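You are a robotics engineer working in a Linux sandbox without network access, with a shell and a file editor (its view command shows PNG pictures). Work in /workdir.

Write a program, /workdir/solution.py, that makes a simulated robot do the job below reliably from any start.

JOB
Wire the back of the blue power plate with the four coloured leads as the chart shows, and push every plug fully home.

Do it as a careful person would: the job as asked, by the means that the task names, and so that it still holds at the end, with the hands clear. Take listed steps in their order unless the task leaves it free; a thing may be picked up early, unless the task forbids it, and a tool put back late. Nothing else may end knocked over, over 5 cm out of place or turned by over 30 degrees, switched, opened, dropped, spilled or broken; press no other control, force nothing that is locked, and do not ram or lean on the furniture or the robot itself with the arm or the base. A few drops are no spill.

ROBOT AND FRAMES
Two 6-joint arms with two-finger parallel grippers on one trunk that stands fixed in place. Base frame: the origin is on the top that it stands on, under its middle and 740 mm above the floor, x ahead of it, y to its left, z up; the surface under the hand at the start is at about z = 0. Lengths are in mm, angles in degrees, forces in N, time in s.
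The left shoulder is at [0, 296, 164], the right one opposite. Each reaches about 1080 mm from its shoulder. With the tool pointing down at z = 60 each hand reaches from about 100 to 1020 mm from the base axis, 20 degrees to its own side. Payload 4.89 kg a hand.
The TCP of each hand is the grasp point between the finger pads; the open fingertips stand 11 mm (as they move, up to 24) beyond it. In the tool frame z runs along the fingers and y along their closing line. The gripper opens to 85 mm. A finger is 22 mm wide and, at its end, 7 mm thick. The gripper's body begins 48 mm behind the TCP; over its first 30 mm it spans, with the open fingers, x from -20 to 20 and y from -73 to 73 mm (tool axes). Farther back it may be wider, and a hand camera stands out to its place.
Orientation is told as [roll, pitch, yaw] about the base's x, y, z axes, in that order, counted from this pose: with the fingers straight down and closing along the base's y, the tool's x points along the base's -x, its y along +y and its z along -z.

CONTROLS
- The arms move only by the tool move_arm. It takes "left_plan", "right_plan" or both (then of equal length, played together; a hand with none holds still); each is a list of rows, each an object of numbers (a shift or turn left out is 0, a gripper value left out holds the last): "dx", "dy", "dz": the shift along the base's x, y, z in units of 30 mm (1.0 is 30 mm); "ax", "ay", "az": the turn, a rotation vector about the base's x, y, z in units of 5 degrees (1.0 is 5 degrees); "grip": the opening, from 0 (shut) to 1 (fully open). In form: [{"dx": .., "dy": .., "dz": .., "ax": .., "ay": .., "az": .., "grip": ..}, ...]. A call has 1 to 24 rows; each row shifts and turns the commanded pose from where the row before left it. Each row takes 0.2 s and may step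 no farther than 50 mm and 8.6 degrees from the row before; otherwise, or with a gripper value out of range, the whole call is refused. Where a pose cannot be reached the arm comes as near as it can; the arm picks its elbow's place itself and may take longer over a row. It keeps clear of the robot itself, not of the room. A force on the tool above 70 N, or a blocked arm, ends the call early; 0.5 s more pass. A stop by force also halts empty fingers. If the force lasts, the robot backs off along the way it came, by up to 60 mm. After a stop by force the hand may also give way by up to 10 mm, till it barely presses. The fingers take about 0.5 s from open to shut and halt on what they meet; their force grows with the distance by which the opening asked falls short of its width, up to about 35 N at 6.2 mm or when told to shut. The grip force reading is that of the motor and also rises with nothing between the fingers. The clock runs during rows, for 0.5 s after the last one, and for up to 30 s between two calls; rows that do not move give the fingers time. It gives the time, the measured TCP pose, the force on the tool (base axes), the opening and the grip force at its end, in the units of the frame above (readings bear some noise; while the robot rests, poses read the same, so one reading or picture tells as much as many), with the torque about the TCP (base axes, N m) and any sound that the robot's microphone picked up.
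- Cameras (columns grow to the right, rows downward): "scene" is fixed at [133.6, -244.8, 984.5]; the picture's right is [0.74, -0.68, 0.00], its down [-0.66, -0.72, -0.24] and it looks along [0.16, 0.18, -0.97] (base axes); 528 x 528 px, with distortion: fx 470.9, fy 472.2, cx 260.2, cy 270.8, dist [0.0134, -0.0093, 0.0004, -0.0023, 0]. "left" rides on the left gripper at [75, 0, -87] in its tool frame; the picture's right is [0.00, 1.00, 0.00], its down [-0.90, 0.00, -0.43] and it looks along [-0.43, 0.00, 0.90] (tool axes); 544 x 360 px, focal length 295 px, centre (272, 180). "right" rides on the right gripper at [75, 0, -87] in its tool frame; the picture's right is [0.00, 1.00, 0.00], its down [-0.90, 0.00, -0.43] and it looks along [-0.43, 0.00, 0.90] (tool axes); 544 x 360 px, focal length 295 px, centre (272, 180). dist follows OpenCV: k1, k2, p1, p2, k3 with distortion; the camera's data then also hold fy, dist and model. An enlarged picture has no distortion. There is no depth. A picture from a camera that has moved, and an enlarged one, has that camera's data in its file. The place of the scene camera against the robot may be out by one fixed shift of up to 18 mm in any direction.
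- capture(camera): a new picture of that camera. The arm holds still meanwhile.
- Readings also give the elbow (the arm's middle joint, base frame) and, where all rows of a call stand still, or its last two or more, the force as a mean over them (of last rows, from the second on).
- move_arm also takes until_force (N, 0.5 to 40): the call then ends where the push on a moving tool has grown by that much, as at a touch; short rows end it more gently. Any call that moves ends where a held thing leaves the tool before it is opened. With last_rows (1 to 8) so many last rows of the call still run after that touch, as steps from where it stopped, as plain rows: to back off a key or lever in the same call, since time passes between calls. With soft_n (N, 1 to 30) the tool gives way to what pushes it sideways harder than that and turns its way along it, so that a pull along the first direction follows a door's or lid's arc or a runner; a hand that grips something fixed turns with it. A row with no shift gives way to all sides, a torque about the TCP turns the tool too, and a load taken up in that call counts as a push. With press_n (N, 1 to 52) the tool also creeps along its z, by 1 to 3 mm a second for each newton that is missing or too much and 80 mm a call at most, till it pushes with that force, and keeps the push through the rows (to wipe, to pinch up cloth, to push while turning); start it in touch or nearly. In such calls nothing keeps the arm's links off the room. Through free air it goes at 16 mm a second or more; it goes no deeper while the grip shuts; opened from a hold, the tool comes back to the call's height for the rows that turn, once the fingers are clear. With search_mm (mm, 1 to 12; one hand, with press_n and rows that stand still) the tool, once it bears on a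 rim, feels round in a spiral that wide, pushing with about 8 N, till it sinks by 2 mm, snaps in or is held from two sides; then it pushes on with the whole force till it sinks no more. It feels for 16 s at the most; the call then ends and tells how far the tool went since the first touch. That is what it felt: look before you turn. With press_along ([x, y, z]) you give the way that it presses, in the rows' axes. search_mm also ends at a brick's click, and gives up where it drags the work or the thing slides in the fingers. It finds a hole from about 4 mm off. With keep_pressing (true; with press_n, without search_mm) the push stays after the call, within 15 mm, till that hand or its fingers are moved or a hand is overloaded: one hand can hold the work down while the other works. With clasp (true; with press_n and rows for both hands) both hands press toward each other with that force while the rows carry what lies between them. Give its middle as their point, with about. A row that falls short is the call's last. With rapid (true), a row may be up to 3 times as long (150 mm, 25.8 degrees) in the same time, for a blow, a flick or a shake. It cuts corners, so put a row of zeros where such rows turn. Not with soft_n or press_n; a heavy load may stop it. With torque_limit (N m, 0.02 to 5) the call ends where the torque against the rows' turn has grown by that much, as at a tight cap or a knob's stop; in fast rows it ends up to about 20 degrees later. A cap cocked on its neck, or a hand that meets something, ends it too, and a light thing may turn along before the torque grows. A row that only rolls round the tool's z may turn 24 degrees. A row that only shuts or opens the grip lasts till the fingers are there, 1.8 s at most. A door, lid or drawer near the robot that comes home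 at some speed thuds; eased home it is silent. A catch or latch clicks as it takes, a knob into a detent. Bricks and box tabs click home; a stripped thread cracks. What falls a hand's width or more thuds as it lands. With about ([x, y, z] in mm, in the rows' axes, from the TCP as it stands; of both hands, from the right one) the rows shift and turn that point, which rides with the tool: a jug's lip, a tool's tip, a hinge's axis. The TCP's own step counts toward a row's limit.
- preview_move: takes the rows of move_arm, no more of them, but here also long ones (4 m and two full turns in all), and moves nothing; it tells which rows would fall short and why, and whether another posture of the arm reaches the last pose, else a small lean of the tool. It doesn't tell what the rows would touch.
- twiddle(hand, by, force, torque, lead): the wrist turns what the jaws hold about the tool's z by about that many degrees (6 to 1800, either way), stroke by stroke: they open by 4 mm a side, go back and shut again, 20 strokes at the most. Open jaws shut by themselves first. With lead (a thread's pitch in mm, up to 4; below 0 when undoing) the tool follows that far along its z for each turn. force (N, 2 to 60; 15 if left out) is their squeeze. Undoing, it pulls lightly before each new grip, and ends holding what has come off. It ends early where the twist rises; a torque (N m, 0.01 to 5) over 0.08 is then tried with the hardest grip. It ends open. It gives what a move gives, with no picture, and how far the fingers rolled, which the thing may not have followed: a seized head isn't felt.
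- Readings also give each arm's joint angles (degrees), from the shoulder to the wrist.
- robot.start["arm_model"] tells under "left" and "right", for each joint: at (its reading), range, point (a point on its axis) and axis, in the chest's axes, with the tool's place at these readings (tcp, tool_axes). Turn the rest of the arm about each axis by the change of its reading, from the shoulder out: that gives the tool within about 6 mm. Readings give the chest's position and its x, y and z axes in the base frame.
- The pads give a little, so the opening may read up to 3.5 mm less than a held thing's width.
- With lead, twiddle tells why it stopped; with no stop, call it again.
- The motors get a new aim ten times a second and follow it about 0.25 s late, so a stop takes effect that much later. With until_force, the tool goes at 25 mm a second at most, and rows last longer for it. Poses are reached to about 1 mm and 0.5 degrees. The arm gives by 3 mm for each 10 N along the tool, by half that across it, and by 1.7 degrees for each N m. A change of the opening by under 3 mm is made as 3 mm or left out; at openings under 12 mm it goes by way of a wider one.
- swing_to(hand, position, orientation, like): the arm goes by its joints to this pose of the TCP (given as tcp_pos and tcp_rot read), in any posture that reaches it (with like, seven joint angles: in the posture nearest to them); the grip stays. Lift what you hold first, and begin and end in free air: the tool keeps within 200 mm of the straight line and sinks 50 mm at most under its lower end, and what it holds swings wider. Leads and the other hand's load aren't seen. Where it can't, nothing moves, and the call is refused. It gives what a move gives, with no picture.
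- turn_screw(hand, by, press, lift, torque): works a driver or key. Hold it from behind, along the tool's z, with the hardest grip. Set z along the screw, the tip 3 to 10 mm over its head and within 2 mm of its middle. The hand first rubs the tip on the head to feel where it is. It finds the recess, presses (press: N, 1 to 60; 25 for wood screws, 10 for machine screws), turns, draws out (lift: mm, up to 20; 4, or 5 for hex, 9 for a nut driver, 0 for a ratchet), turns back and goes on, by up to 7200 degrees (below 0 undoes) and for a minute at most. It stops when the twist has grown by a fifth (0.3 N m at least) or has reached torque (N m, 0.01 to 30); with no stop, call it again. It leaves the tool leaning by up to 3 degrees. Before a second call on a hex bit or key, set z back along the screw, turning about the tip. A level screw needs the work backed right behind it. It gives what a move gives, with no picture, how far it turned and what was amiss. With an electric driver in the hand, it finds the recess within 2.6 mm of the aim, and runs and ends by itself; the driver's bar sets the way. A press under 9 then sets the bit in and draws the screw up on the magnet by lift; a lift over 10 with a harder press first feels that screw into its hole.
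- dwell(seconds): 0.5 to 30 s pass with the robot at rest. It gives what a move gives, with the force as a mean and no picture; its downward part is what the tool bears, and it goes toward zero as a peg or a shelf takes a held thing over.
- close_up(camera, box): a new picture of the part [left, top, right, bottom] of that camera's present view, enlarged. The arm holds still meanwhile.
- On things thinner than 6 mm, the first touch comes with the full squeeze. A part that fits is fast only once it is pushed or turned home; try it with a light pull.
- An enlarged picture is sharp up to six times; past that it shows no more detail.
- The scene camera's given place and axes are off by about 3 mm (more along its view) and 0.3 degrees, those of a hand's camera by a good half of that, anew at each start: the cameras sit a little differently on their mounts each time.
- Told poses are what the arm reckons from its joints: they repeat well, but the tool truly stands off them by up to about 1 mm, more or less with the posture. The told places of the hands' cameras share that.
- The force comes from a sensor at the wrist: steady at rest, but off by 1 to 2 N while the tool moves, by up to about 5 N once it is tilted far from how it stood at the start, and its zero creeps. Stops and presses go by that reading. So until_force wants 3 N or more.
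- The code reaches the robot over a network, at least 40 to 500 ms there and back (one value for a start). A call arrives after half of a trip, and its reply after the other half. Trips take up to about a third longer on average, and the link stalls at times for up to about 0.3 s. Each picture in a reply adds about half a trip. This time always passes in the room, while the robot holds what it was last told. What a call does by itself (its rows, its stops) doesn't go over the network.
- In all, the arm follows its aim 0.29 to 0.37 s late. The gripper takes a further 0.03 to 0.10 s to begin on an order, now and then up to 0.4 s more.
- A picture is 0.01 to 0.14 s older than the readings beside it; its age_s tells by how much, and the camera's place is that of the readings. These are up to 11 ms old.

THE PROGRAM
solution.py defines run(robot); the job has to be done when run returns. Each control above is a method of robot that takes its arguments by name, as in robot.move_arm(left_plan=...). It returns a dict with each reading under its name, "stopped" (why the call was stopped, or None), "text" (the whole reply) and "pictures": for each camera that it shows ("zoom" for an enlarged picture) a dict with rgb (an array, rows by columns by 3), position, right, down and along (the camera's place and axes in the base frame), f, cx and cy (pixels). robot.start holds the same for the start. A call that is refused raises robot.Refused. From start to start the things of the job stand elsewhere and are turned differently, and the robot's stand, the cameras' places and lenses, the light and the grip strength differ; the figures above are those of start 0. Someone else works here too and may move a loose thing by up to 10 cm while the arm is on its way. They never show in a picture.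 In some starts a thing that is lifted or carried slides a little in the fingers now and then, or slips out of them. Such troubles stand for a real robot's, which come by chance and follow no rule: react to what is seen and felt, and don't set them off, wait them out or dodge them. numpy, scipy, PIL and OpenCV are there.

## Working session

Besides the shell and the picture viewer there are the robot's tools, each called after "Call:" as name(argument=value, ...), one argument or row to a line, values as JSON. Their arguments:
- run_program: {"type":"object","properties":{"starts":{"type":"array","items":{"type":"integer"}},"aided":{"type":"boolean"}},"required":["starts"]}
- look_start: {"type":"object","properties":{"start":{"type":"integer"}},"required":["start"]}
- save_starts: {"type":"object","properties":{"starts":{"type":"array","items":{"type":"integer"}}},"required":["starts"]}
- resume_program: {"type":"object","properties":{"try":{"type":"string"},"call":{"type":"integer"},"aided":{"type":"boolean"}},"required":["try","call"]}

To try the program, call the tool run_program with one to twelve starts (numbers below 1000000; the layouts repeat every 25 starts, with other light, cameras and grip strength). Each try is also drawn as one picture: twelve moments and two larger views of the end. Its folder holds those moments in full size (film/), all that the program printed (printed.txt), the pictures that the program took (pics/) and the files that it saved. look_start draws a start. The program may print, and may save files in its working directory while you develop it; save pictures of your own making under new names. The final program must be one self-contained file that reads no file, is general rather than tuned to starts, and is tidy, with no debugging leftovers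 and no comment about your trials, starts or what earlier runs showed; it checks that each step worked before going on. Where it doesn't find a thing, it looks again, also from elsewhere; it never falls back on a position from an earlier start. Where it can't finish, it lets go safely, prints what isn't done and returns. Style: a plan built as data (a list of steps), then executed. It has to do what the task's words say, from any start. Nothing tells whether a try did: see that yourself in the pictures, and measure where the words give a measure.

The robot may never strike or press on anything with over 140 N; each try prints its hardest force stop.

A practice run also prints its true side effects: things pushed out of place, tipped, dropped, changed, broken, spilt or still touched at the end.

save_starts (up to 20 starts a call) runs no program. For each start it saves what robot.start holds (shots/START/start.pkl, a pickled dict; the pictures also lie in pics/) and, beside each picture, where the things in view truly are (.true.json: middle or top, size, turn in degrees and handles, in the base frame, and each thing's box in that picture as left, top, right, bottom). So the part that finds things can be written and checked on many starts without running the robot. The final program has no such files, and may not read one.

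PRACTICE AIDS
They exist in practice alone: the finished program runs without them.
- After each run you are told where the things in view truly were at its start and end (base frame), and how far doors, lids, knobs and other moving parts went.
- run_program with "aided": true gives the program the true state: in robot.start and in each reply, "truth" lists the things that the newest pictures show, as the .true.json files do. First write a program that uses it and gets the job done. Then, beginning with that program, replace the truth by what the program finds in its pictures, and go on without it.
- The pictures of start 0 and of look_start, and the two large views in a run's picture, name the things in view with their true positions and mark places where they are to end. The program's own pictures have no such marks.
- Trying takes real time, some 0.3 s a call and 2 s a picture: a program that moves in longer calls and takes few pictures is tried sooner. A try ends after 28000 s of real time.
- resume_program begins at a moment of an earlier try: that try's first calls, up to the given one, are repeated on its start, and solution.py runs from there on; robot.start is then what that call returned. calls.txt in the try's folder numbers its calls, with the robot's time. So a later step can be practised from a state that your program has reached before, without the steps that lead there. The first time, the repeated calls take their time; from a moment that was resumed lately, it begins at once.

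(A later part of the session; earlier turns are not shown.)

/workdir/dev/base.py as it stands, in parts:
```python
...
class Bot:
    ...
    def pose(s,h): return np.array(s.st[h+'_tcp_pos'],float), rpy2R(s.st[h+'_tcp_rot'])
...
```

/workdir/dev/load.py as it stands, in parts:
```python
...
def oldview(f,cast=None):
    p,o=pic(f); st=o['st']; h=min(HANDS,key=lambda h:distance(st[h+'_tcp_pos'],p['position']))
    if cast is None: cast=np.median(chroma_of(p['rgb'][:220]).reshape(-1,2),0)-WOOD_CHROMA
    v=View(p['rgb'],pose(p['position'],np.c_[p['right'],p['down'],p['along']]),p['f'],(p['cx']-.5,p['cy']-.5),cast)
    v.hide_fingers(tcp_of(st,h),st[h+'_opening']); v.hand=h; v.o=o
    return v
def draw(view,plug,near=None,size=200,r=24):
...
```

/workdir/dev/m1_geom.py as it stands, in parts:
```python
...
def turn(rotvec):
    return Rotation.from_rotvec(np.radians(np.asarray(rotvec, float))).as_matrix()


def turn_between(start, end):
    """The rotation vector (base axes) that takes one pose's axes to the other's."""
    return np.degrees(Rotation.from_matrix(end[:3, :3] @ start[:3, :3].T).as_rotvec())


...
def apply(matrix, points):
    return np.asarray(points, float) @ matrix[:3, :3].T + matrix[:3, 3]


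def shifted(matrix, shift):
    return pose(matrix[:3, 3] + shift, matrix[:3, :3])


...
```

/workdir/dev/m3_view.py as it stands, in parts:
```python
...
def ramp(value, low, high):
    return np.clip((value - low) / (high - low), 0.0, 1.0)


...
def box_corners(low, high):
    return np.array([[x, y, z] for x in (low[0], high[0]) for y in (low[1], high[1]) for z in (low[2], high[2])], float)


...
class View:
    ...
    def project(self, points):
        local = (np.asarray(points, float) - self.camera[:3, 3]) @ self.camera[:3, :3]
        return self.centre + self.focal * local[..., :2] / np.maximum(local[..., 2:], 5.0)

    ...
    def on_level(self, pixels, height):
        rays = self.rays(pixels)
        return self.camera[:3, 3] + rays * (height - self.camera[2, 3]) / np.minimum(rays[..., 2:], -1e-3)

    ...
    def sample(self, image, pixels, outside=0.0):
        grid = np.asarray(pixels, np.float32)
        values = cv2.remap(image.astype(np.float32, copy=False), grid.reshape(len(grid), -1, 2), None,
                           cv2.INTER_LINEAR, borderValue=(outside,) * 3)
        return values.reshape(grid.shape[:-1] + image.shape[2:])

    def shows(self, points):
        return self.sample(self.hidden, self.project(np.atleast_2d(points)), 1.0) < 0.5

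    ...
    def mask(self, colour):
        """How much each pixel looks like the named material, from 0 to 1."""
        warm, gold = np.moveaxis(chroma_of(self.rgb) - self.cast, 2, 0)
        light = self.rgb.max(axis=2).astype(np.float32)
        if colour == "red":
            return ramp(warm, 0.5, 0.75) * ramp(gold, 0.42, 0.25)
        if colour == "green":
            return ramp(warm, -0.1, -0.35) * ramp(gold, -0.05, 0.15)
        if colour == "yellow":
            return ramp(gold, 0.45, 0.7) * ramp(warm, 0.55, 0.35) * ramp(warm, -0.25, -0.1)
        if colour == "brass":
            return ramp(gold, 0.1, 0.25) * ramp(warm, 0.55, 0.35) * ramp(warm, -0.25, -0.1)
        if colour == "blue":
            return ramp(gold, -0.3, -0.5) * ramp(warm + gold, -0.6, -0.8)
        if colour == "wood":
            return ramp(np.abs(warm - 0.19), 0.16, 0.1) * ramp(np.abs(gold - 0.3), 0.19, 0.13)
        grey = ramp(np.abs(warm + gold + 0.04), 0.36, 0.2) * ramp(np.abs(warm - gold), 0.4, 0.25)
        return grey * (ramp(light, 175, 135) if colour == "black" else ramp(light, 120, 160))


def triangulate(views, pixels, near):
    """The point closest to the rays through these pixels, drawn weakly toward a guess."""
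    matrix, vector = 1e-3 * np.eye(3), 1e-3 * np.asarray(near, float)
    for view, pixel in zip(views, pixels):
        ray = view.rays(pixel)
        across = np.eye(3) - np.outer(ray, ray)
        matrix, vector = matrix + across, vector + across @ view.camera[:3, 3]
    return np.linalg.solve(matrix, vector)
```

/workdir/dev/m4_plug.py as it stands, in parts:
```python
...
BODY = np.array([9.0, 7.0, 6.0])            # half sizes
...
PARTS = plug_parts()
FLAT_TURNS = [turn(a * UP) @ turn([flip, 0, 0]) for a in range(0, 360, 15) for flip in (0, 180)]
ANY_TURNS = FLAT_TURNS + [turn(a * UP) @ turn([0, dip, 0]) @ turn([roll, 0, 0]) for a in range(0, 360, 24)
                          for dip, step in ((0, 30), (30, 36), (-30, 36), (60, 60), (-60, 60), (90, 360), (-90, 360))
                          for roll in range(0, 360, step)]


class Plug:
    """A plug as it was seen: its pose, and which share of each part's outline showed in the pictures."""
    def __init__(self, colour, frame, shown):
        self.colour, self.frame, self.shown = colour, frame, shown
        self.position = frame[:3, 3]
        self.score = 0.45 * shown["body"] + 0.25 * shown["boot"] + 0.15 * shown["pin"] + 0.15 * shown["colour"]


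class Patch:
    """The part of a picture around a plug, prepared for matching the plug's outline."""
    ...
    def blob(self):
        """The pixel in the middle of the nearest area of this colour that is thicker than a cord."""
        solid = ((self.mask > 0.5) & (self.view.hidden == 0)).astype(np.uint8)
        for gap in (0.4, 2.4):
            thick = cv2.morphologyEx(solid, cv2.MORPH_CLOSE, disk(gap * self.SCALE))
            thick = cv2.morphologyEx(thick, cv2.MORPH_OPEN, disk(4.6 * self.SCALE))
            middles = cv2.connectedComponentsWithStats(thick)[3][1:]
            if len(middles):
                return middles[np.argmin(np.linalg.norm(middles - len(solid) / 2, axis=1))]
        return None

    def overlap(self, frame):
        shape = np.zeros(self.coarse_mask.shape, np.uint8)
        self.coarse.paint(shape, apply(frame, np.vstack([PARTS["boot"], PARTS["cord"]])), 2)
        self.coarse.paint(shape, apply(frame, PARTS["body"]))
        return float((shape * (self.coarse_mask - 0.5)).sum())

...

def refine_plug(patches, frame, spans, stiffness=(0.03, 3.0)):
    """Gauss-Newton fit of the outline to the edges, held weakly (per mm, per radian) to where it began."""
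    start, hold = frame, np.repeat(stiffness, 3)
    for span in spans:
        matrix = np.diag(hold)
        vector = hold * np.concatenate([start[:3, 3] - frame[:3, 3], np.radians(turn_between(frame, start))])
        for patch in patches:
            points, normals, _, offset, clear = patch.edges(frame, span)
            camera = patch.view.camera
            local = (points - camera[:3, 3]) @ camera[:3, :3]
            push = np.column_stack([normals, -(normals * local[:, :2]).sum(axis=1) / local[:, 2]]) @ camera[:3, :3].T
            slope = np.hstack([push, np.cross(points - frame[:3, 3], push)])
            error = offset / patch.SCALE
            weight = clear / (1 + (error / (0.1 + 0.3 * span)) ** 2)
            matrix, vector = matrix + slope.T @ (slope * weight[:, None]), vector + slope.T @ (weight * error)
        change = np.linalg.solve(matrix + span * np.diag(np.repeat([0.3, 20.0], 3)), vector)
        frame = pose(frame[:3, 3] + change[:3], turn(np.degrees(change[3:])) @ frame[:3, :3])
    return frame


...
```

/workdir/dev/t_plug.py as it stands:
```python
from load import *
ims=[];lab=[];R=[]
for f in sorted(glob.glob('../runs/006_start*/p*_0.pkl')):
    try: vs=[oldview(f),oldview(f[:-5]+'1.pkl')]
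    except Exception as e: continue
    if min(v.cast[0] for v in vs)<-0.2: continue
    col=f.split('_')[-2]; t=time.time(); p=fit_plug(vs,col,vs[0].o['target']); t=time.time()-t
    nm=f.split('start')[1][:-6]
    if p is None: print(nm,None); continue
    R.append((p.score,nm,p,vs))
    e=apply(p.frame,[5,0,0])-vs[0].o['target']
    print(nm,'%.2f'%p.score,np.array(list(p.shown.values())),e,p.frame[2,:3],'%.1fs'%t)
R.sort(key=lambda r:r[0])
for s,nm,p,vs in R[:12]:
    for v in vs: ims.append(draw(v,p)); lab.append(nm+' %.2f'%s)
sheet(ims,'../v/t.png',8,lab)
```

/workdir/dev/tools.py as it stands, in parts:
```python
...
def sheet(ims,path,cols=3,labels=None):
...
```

View /workdir/v/t.png

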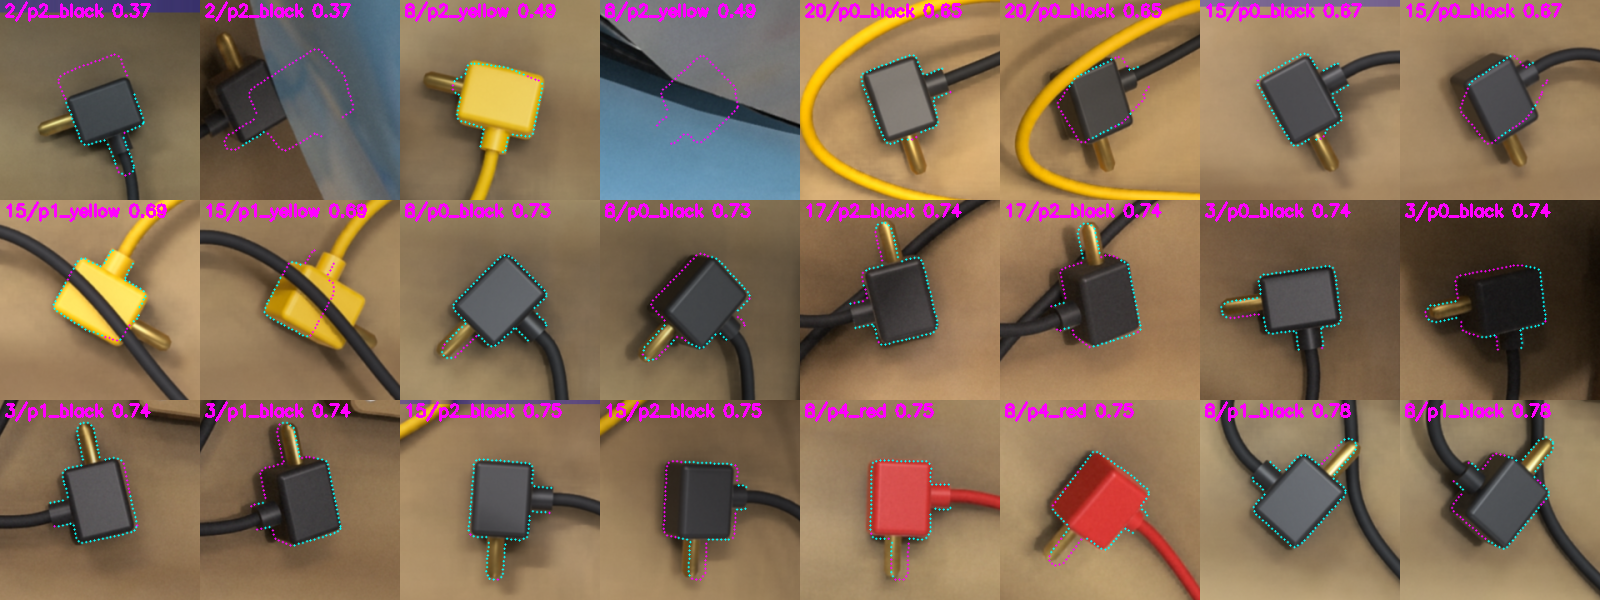

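```bash
cd /workdir/dev; python3 - <<'EOF'
s=open('m4_plug.py').read()
i=s.index('def refine_plug')
s=s[:i]+'''def refine_plug(patches, colour, frame, spans, stiffness=(0.03, 3.0)):
    """Gauss-Newton fit of the outline to the edges, held weakly (per mm, per radian) to where it began.

    Each picture may also slide a little, since the cameras' places are not known exactly.
    """
    start, slides = frame, np.zeros((len(patches), 3))
    hold = np.concatenate([np.repeat(stiffness, 3), np.full(slides.size, 4.0)])
    damping = np.concatenate([np.repeat([0.3, 20.0], 3), np.zeros(slides.size)])
    for span in spans:
        matrix = np.diag(hold + span * damping)
        vector = hold * np.concatenate([start[:3, 3] - frame[:3, 3], np.radians(turn_between(frame, start)), -slides.ravel()])
        for k, patch in enumerate(patches):
            points, normals, _, offset, clear = patch.edges(shifted(frame, slides[k]), span)
            camera = patch.view.camera
            local = (points - camera[:3, 3]) @ camera[:3, :3]
            push = np.column_stack([normals, -(normals * local[:, :2]).sum(axis=1) / local[:, 2]]) @ camera[:3, :3].T
            slope = np.zeros((len(points), len(hold)))
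            slope[:, :3] = slope[:, 6 + 3 * k:9 + 3 * k] = push
            slope[:, 3:6] = np.cross(points - frame[:3, 3], push)
            error = offset / patch.SCALE
            weight = clear / (1 + (error / (0.1 + 0.3 * span)) ** 2)
            matrix, vector = matrix + slope.T @ (slope * weight[:, None]), vector + slope.T @ (weight * error)
        change = np.linalg.solve(matrix, vector)
        frame = pose(frame[:3, 3] + change[:3], turn(np.degrees(change[3:6])) @ frame[:3, :3])
        slides = slides + change[6:].reshape(-1, 3)
    return judge_plug(patches, colour, frame, slides)


def judge_plug(patches, colour, frame, slides):
    edges = [patch.edges(shifted(frame, slide), 0.4) for patch, slide in zip(patches, slides)]
    names, clear = (np.concatenate([e[k] for e in edges]) for k in (2, 4))
    shown = {}
    for name, usual in (("body", 20), ("boot", 9), ("pin", 19)):
        count = (names == name).sum()
        missing = max(0, usual * len(patches) - count)
        shown[name] = (clear[names == name].sum() + 0.25 * missing) / (count + missing)
    inner = apply(frame, np.vstack([box_corners(-BODY * k, BODY * k) for k in (0.35, 0.75)]))
    seen = np.concatenate([p.view.sample(p.mask, p.view.project(inner))[p.view.shows(inner)] for p in patches])
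    shown["colour"] = seen.sum() / (len(seen) + 0.5)
    return Plug(colour, frame, shown)


def track_plug(views, colour, frame, stiffness=(0.03, 3.0)):
    """The plug's pose, where it is known to within a few mm."""
    patches = [Patch(view, colour, frame[:3, 3]) for view in views]
    fits = [refine_plug(patches, colour, frame, spans + (1.2, 0.8, 0.5, 0.5), stiffness) for spans in ((), (4, 3, 2))]
    return max(fits, key=lambda plug: plug.score)


def fit_plug(views, colour, near):
    """The pose of the plug near a point, whichever way it is turned; None if nothing is there."""
    patches = [Patch(view, colour, near) for view in views]
    blobs = [(patch, patch.blob()) for patch in patches]
    patches, pixels = [p for p, blob in blobs if blob is not None], [blob for _, blob in blobs if blob is not None]
    if not patches:
        return None
    middle = triangulate([p.view for p in patches], pixels, patches[0].view.on_level(pixels[0], near[2]))
    starts = []
    for turns, most in ((FLAT_TURNS, 4), (ANY_TURNS, 16)):
        frames = [pose(middle, axes) for axes in turns]
        for frame in sorted(frames, key=lambda frame: -sum(patch.overlap(frame) for patch in patches)):
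            if len(starts) < most and all(np.trace(frame[:3, :3].T @ other[:3, :3]) < 2.6 for other in starts):
                starts.append(frame)
    rough = [refine_plug(patches, colour, frame, (3, 2, 1.5, 1, 0.7)) for frame in starts]
    rough.sort(key=lambda plug: -plug.score)
    twins = [plug.frame for plug in rough[:4]] + [rough[0].frame @ pose(axes=turn([0, a, 0])) for a in range(45, 360, 45)]
    return max((refine_plug(patches, colour, frame, (2, 1.5, 1.2, 0.8, 0.5, 0.5)) for frame in twins), key=lambda plug: plug.score)

'''
s=s.replace('''        self.score = 0.45 * shown["body"] + 0.25 * shown["boot"] + 0.15 * shown["pin"] + 0.15 * shown["colour"]
''','''        self.lowest = apply(frame, np.vstack([PARTS["body"], PARTS["pin"]]))[:, 2].min()
        self.score = (0.45 * shown["body"] + 0.2 * shown["boot"] + 0.2 * shown["pin"] + 0.15 * shown["colour"]
                      - 0.2 * ramp(self.lowest, -3, -12))
''').replace("ANY_TURNS = FLAT_TURNS + [","ANY_TURNS = [").replace("\n                          for dip","\n             for dip").replace("\n                          for roll","\n             for roll")
s=s.replace("for gap in (0.4, 2.4):","for gap in (2.4,):")
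open('m4_plug.py','w').write(s)
s=open('t_plug.py').read()
s=s.replace("    print(nm,'%.2f'","    if p.score<0.78 or abs(p.frame[2,2])<0.99: print(nm,'%.2f'")
open('t_plug.py','w').write(s)
EOF
python3 t_plug.py
```

```text
15/p0_black 0.68 [0.77 0.25 0.74 0.93] [-2.04 -0.04  2.6 ] [-0.03  0.98 -0.21] 0.3s
2/p2_black 0.40 [0.27 0.49 0.25 0.84] [-2.29  2.1  36.38] [ 0.9  -0.33  0.29] 0.3s
20/p0_black 0.59 [0.61 0.73 0.2  0.89] [-6.8  -3.18  9.97] [ 0.83 -0.06 -0.56] 0.3s
20/p4_red 0.75 [0.74 0.67 0.74 0.92] [0.48 0.08 6.93] [-0.08  0.03  1.  ] 0.3s
20/p6_red 0.77 [0.8  0.82 0.53 0.95] [ 0.46 -0.17 -4.66] [-0.59 -0.06  0.8 ] 0.3s
3/p0_black 0.77 [0.75 0.79 0.71 0.9 ] [-1.35  1.1  -1.31] [-0.04  0.    1.  ] 0.3s
3/p7_green 0.88 [0.83 0.97 0.83 0.98] [-1.87  1.31 -0.69] [0.18 0.06 0.98] 0.3s
8/p0_black 0.71 [0.78 0.25 0.8  0.98] [-1.07  1.22  3.19] [-0.02  0.94 -0.35] 0.3s
8/p2_yellow 0.92 [1.   0.98 0.67 0.97] [-2.    1.62  0.59] [-0.11  0.23  0.97] 0.2s
8/p6_green 0.85 [0.91 0.69 0.79 0.98] [ 0.16 -1.25 -1.21] [-0.2  -0.03  0.98] 0.3s
8/p7_red 0.81 [0.93 0.83 0.41 0.96] [-0.22 -0.94 -2.23] [-0.55 -0.07  0.83] 0.3s
```

```bash
cd /workdir/dev; cat > t_plug2.py <<'EOF'
from load import *
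ims=[];lab=[]
for nm in ['15/p0_black','8/p0_black','20/p0_black','20/p6_red']:
    vs=[oldview(f'../runs/006_start{nm}_{k}.pkl') for k in (0,1)]
    col=nm.split('_')[1]; near=vs[0].o['target']; p=fit_plug(vs,col,near)
    Ps=[Patch(v,col,near) for v in vs]; px=[P.blob() for P in Ps]
    mid=triangulate([P.view for P in Ps],px,near); print(nm,mid-near)
    fr=sorted([pose(mid,a) for a in FLAT_TURNS],key=lambda f:-sum(P.overlap(f) for P in Ps))
    for f in fr[:5]:
        q=refine_plug(Ps,col,f,(3,2,1.5,1,.7,.5,.5)); print('   ',sum(P.overlap(f) for P in Ps),f[:3,0],'%.2f'%q.score,np.array(list(q.shown.values())),q.frame[2,:3],q.position-near)
    for v,P in zip(vs,Ps):
        ims.append(draw(v,p)); lab.append(nm)
        ims.append(cv2.resize((np.dstack([P.mask]*3)*255).astype(np.uint8)[60:-60,60:-60],(200,200))); lab.append('')
sheet(ims,'../v/t.png',8,lab)
EOF
python3 t_plug2.py
```

```text
15/p0_black [-6.55 -1.99  4.88]
    265.3258285522461 [0.87 0.5  0.  ] 0.61 [0.65 0.58 0.32 0.92] [0.01 0.04 1.  ] [-5.93 -1.67  7.16]
    242.99591064453125 [-0.71 -0.71  0.  ] 0.54 [0.54 0.78 0.   0.92] [ 0.08  0.1  -0.99] [-6.93 -2.49  1.88]
    235.3603744506836 [-0.87 -0.5   0.  ] 0.48 [0.6  0.4  0.   0.86] [ 0.04  0.24 -0.97] [-7.29 -1.7   2.74]
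    193.5412940979004 [0.97 0.26 0.  ] 0.67 [0.48 0.67 0.98 0.86] [-0.07 -0.06  1.  ] [-6.81 -2.85  3.58]
    182.19927215576172 [0.71 0.71 0.  ] 0.53 [0.48 0.53 0.35 0.92] [0.01 0.06 1.  ] [-6.15 -1.64  4.62]
8/p0_black [-4.41  5.42  4.78]
    307.3212585449219 [ 0.71 -0.71  0.  ] 0.65 [0.6  0.7  0.5  0.92] [-0.08  0.03  1.  ] [-4.79  5.23  6.15]
    297.64369201660156 [-0.71  0.71  0.  ] 0.53 [0.76 0.26 0.   0.89] [ 0.01  0.03 -1.  ] [-4.5   5.17  8.8 ]
    287.6338653564453 [-0.87  0.5   0.  ] 0.52 [0.7  0.34 0.   0.92] [ 0.03  0.05 -1.  ] [-4.64  5.46  7.79]
    262.6699981689453 [ 0.5  -0.87  0.  ] 0.77 [0.7  0.68 0.93 0.92] [-0.13  0.07  0.99] [-4.89  5.1   2.14]
    230.05453491210938 [ 0.87 -0.5   0.  ] 0.64 [0.66 0.56 0.46 0.92] [-0.11  0.42  0.9 ] [-4.05  6.04  3.85]
20/p0_black [-3.88 -1.57  4.13]
    196.18164825439453 [-0.87 -0.5   0.  ] 0.48 [0.46 0.57 0.14 0.86] [-0.09  0.1  -0.99] [-4.54 -1.71  2.44]
    184.38324546813965 [0.97 0.26 0.  ] 0.57 [0.56 0.52 0.42 0.9 ] [-0.03  0.03  1.  ] [-3.98 -1.43  5.96]
    174.096435546875 [0.87 0.5  0.  ] 0.51 [0.43 0.56 0.37 0.89] [0.02 0.08 1.  ] [-3.73 -1.31  3.01]
    127.29103660583496 [-0.97 -0.26  0.  ] 0.47 [0.56 0.33 0.14 0.8 ] [ 0.06  0.18 -0.98] [-4.92 -1.2   2.9 ]
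    117.63856315612793 [-0.71 -0.71  0.  ] 0.42 [0.34 0.59 0.14 0.8 ] [ 0.05  0.05 -1.  ] [-3.95 -1.79  1.66]
20/p6_red [-2.15 -4.93  0.53]
    373.743896484375 [0. 1. 0.] 0.72 [0.71 0.83 0.44 0.94] [0.26 0.02 0.96] [ 0.3  -4.3  -0.88]
    365.48399353027344 [ 0.26 -0.97  0.  ] 0.56 [0.57 0.79 0.   0.98] [ 0.04 -0.03 -1.  ] [ 0.51 -5.28  0.85]
    355.7467041015625 [-0. -1.  0.] 0.56 [0.75 0.41 0.   0.95] [-0.31  0.02 -0.95] [ 0.5  -4.4  -2.46]
    332.77813720703125 [-0.71 -0.71  0.  ] 0.40 [0.4  0.43 0.01 0.89] [ 0.01 -0.04  1.  ] [-1.89 -4.4   0.56]
    328.6165771484375 [0.26 0.97 0.  ] 0.73 [0.56 0.77 0.91 0.93] [0.09 0.11 0.99] [-0.12 -5.19 -0.42]
```

View /workdir/v/t.png

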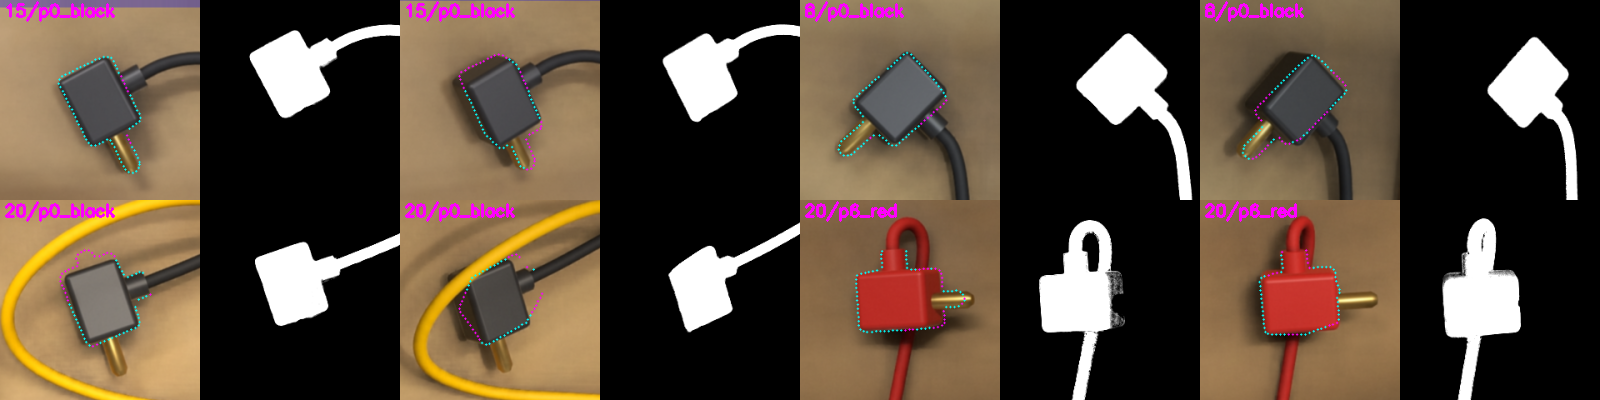

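```bash
cd /workdir/dev; python3 - <<'EOF'
s=open('m3_view.py').read()
i=s.index('        if colour == "red":'); j=s.index('def triangulate')
s=s[:i]+'''        if colour == "red":
            return ramp(warm, 0.5, 0.75) * ramp(warm - gold, 0.35, 0.55)
        if colour == "green":
            return ramp(warm, -0.1, -0.35) * ramp(gold, -0.05, 0.15)
        if colour == "yellow":
            return ramp(gold, 0.45, 0.7) * ramp(warm, 0.6, 0.45) * ramp(warm, -0.25, -0.1)
        if colour == "brass":
            return ramp(gold, 0.1, 0.25) * ramp(warm, 0.55, 0.35) * ramp(warm, -0.25, -0.1)
        if colour == "blue":
            return ramp(gold, -0.3, -0.5) * ramp(warm + gold, -0.6, -0.8)
        grey = ramp(np.abs(warm + gold + 0.04), 0.36, 0.2) * ramp(np.abs(warm - gold), 0.4, 0.25)
        if colour == "white":
            return grey * ramp(light, 120, 160)
        brown = ramp(np.abs(warm - 0.19), 0.16, 0.1) * ramp(np.abs(gold - 0.3), 0.19, 0.13)
        window = (len(light) // 3,) * 2
        bench = cv2.blur(light * (brown + 0.01), window) / cv2.blur(brown + 0.01, window)
        dark = ramp(light / (bench + 1), 0.45, 0.33) * ramp(np.hypot(warm - 0.1, gold - 0.15), 0.45, 0.3)
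        if colour == "wood":
            return brown * (1 - dark)
        return np.maximum(grey * ramp(light, 175, 135), dark)


'''+s[j:]
open('m3_view.py','w').write(s)
EOF
python3 t_plug.py
```

```text
15/p0_black 0.69 [0.77 0.25 0.76 0.93] [-2.04 -0.03  2.54] [-0.03  0.98 -0.21] 0.3s
2/p2_black 0.35 [0.22 0.38 0.25 0.86] [-3.51  3.95 29.87] [-0.97 -0.1  -0.21] 0.3s
20/p0_black 0.60 [0.65 0.68 0.21 0.88] [-7.15 -3.33 10.47] [ 0.8  -0.04 -0.59] 0.3s
20/p4_red 0.75 [0.74 0.66 0.72 0.95] [0.58 0.06 6.05] [-0.07  0.03  1.  ] 0.3s
20/p6_red 0.83 [0.92 0.86 0.5  0.98] [ 0.17  0.34 -0.45] [0.38 0.   0.92] 0.3s
3/p7_green 0.88 [0.83 0.97 0.83 0.98] [-1.87  1.31 -0.69] [0.18 0.06 0.98] 0.3s
8/p2_yellow 0.92 [1.   0.98 0.66 0.97] [-2.    1.62  0.59] [-0.11  0.23  0.97] 0.2s
8/p6_green 0.85 [0.91 0.69 0.79 0.98] [ 0.16 -1.25 -1.21] [-0.2  -0.03  0.98] 0.3s
8/p7_red 0.84 [0.93 0.69 0.68 0.98] [-0.05 -1.26 -1.63] [-0.51 -0.17  0.84] 0.3s
```

```bash
cd /workdir/dev; python3 - <<'EOF'
from load import *
ims=[]
for nm in ['15/p0_black','20/p0_black','20/p4_red']:
    v=oldview(f'../runs/006_start{nm}_1.pkl'); col=nm.split('_')[1]
    P=Patch(v,col,v.o['target']); im=P.view.rgb
    c=P.blob().astype(int)
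    print(nm,v.cast); print(im[c[1]-15,c[0]-70:c[0]:5].tolist())
    ims+= [cv2.resize(im[90:-90,90:-90],(360,360)),cv2.resize((np.dstack([P.mask]*3)*255).astype(np.uint8)[90:-90,90:-90],(360,360))]
sheet([cv2.resize(i,(260,260)) for i in ims],'../v/t.png',6)
EOF
```

```text
15/p0_black [0.01 0.01]
[[114, 92, 66], [95, 77, 56], [62, 48, 32], [59, 46, 32], [56, 45, 34], [44, 40, 37], [74, 72, 75], [81, 81, 84], [78, 78, 81], [79, 78, 81], [79, 78, 81], [78, 77, 81], [78, 77, 80], [77, 77, 79]]
20/p0_black [0.05 0.09]
[[124, 92, 38], [200, 148, 4], [233, 175, 13], [243, 182, 16], [237, 178, 7], [196, 147, 22], [38, 29, 20], [48, 45, 42], [82, 77, 73], [77, 73, 69], [77, 72, 69], [75, 71, 66], [74, 70, 66], [73, 70, 66]]
20/p4_red [0.07 0.09]
[[255, 253, 181], [255, 253, 188], [254, 252, 179], [250, 238, 147], [121, 37, 21], [190, 44, 34], [220, 79, 71], [219, 79, 72], [218, 79, 71], [218, 78, 70], [218, 78, 70], [217, 76, 69], [218, 77, 70], [216, 75, 68]]
```

View /workdir/v/t.png

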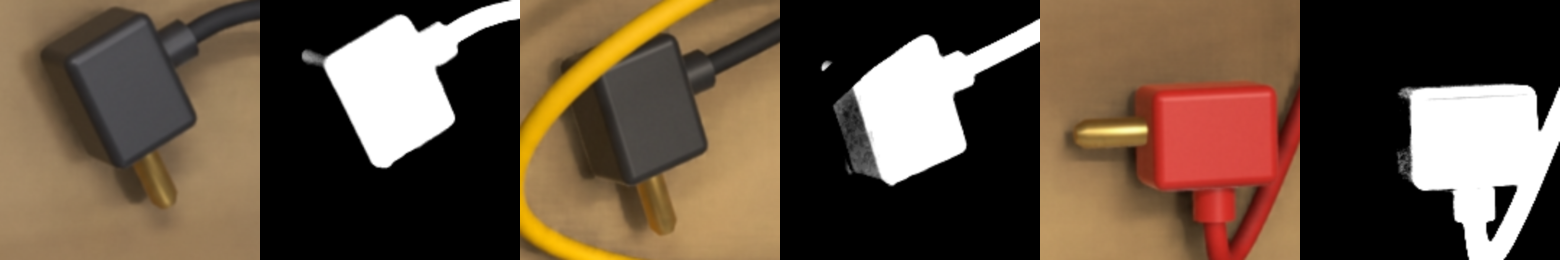

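```bash
cd /workdir; ls; ls dev runs; cat dev/m1_geom.py dev/m2_arm.py
```

```text
dev
pics
runs
shots
solution.py
start0
v
dev:
base.py
e1.py
e2.py
e3.py
e4.py
e4run.py
e5run.py
load.py
m1_geom.py
m2_arm.py
m3_view.py
m4_plug.py
t_kin.py
t_plug.py
t_plug2.py
tools.py

runs:
003_start0
004_start0
005_start0
006_start15
006_start17
006_start2
006_start20
006_start3
006_start8
007_start17
import cv2
import numpy as np
from scipy import ndimage
from scipy.optimize import least_squares
from scipy.spatial.transform import Rotation

# ---------------------------------------------------------------- geometry
# A pose is a 4x4 matrix; lengths are in mm, angles in degrees.

UP = np.array([0.0, 0.0, 1.0])
TOOL_DOWN = np.diag([-1.0, 1.0, -1.0])
HANDS = ("left", "right")


def unit(v):
    v = np.asarray(v, float)
    return v / np.maximum(np.linalg.norm(v, axis=-1, keepdims=True), 1e-12)


def heading(angle):
    return np.array([np.cos(np.radians(angle)), np.sin(np.radians(angle)), 0.0])


def turn(rotvec):
    return Rotation.from_rotvec(np.radians(np.asarray(rotvec, float))).as_matrix()


def turn_between(start, end):
    """The rotation vector (base axes) that takes one pose's axes to the other's."""
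    return np.degrees(Rotation.from_matrix(end[:3, :3] @ start[:3, :3].T).as_rotvec())


def pose(position=(0, 0, 0), axes=np.eye(3)):
    matrix = np.eye(4)
    matrix[:3, :3], matrix[:3, 3] = axes, position
    return matrix


def axes_from(z, towards_x):
    z = unit(z)
    x = unit(towards_x - z * (z @ towards_x))
    return np.column_stack([x, np.cross(z, x), z])


def inverse(matrix):
    return pose(-matrix[:3, :3].T @ matrix[:3, 3], matrix[:3, :3].T)


def apply(matrix, points):
    return np.asarray(points, float) @ matrix[:3, :3].T + matrix[:3, 3]


def shifted(matrix, shift):
    return pose(matrix[:3, 3] + shift, matrix[:3, :3])


def distance(a, b):
    return float(np.linalg.norm(np.subtract(a, b)))


def blend(start, end, part):
    return pose(start[:3, 3] + part * (end[:3, 3] - start[:3, 3]),
                turn(part * turn_between(start, end)) @ start[:3, :3])


def wrap(angle):
    return (angle + 180.0) % 360.0 - 180.0


# ---------------------------------------------------------------- arm kinematics

class Arm:
    """One arm in its elbow-up posture, measured from the robot's own arm model."""

    def __init__(self, model, chest):
        point, axis = np.array(model["point"]) + chest, np.array(model["axis"])
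        self.base = point[0]
        self.side = float(np.sign(axis[0][2]))
        across = axis[1] * self.side
        self.upper = np.linalg.norm(np.cross(point[3] - point[1], across))
        self.fore = np.linalg.norm(np.cross(point[4] - point[3], across))
        self.offset = float((point[5] - point[0]) @ across)
        self.wrist = abs(float((point[6] - point[5]) @ axis[5]))
        self.tool = abs(float((np.array(model["tcp"]) + chest - point[5]) @ axis[6]))
        self.limits = np.delete(np.array(model["range"]), 2, axis=0)

    def joints(self, tcp):
        """The six joint angles for a tool pose, or None where it is out of reach."""
        x, z = tcp[:3, 0], tcp[:3, 2]
        centre = tcp[:3, 3] - self.tool * z - self.base
        radius = np.hypot(centre[0], centre[1])
        if radius < self.offset + 25:
            return None
        swing = np.arctan2(centre[1], centre[0]) - self.side * np.arcsin(self.offset / radius)
        out = np.array([np.cos(swing), np.sin(swing), 0.0])
        left = np.array([-out[1], out[0], 0.0])
        lean = float(z @ left)
        if abs(lean) > 0.97:
            return None
        link = (out * -z[2] + UP * (z @ out)) / np.sqrt(1 - lean ** 2)
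        reach, rise = (centre - self.wrist * link) @ out, (centre - self.wrist * link)[2]
        bend = (reach ** 2 + rise ** 2 - self.upper ** 2 - self.fore ** 2) / (2 * self.upper * self.fore)
        if abs(bend) > 1:
            return None
        elbow = np.arccos(bend)
        shoulder = np.arctan2(reach, rise) - np.arctan2(self.fore * np.sin(elbow), self.upper + self.fore * bend)
        pitch = shoulder + elbow + np.arctan2(link[2], link @ out)
        roll = np.arctan2(x @ np.cross(z, link), -x @ link)
        return np.degrees([self.side * swing, shoulder, elbow, pitch,
                           np.pi / 2 - self.side * np.arcsin(lean), -self.side * roll])

    def links(self, joints):
        """The tool pose and the corners of the arm's chain for these joint angles."""
        swing, shoulder, elbow, pitch, lean, roll = np.radians(joints)
        out = np.array([np.cos(self.side * swing), np.sin(self.side * swing), 0.0])
        left = np.array([-out[1], out[0], 0.0])
        inward = self.side * left
        upper = self.upper * (np.sin(shoulder) * out + np.cos(shoulder) * UP)
        fore = self.fore * (np.sin(shoulder + elbow) * out + np.cos(shoulder + elbow) * UP)
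        slope = pitch - shoulder - elbow
        link = np.cos(slope) * out + np.sin(slope) * UP
        z = np.sin(lean) * (np.sin(slope) * out - np.cos(slope) * UP) + np.cos(lean) * inward
        x = -np.cos(roll) * link - self.side * np.sin(roll) * np.cross(z, link)
        wrist = self.base + upper + fore
        centre = wrist + self.offset * inward + self.wrist * link
        corners = np.array([self.base, self.base + self.offset * inward, self.base + upper + self.offset * inward,
                            self.base + upper, wrist, wrist + self.offset * inward, centre])
        return pose(centre + self.tool * z, np.column_stack([x, np.cross(z, x), z])), corners
```

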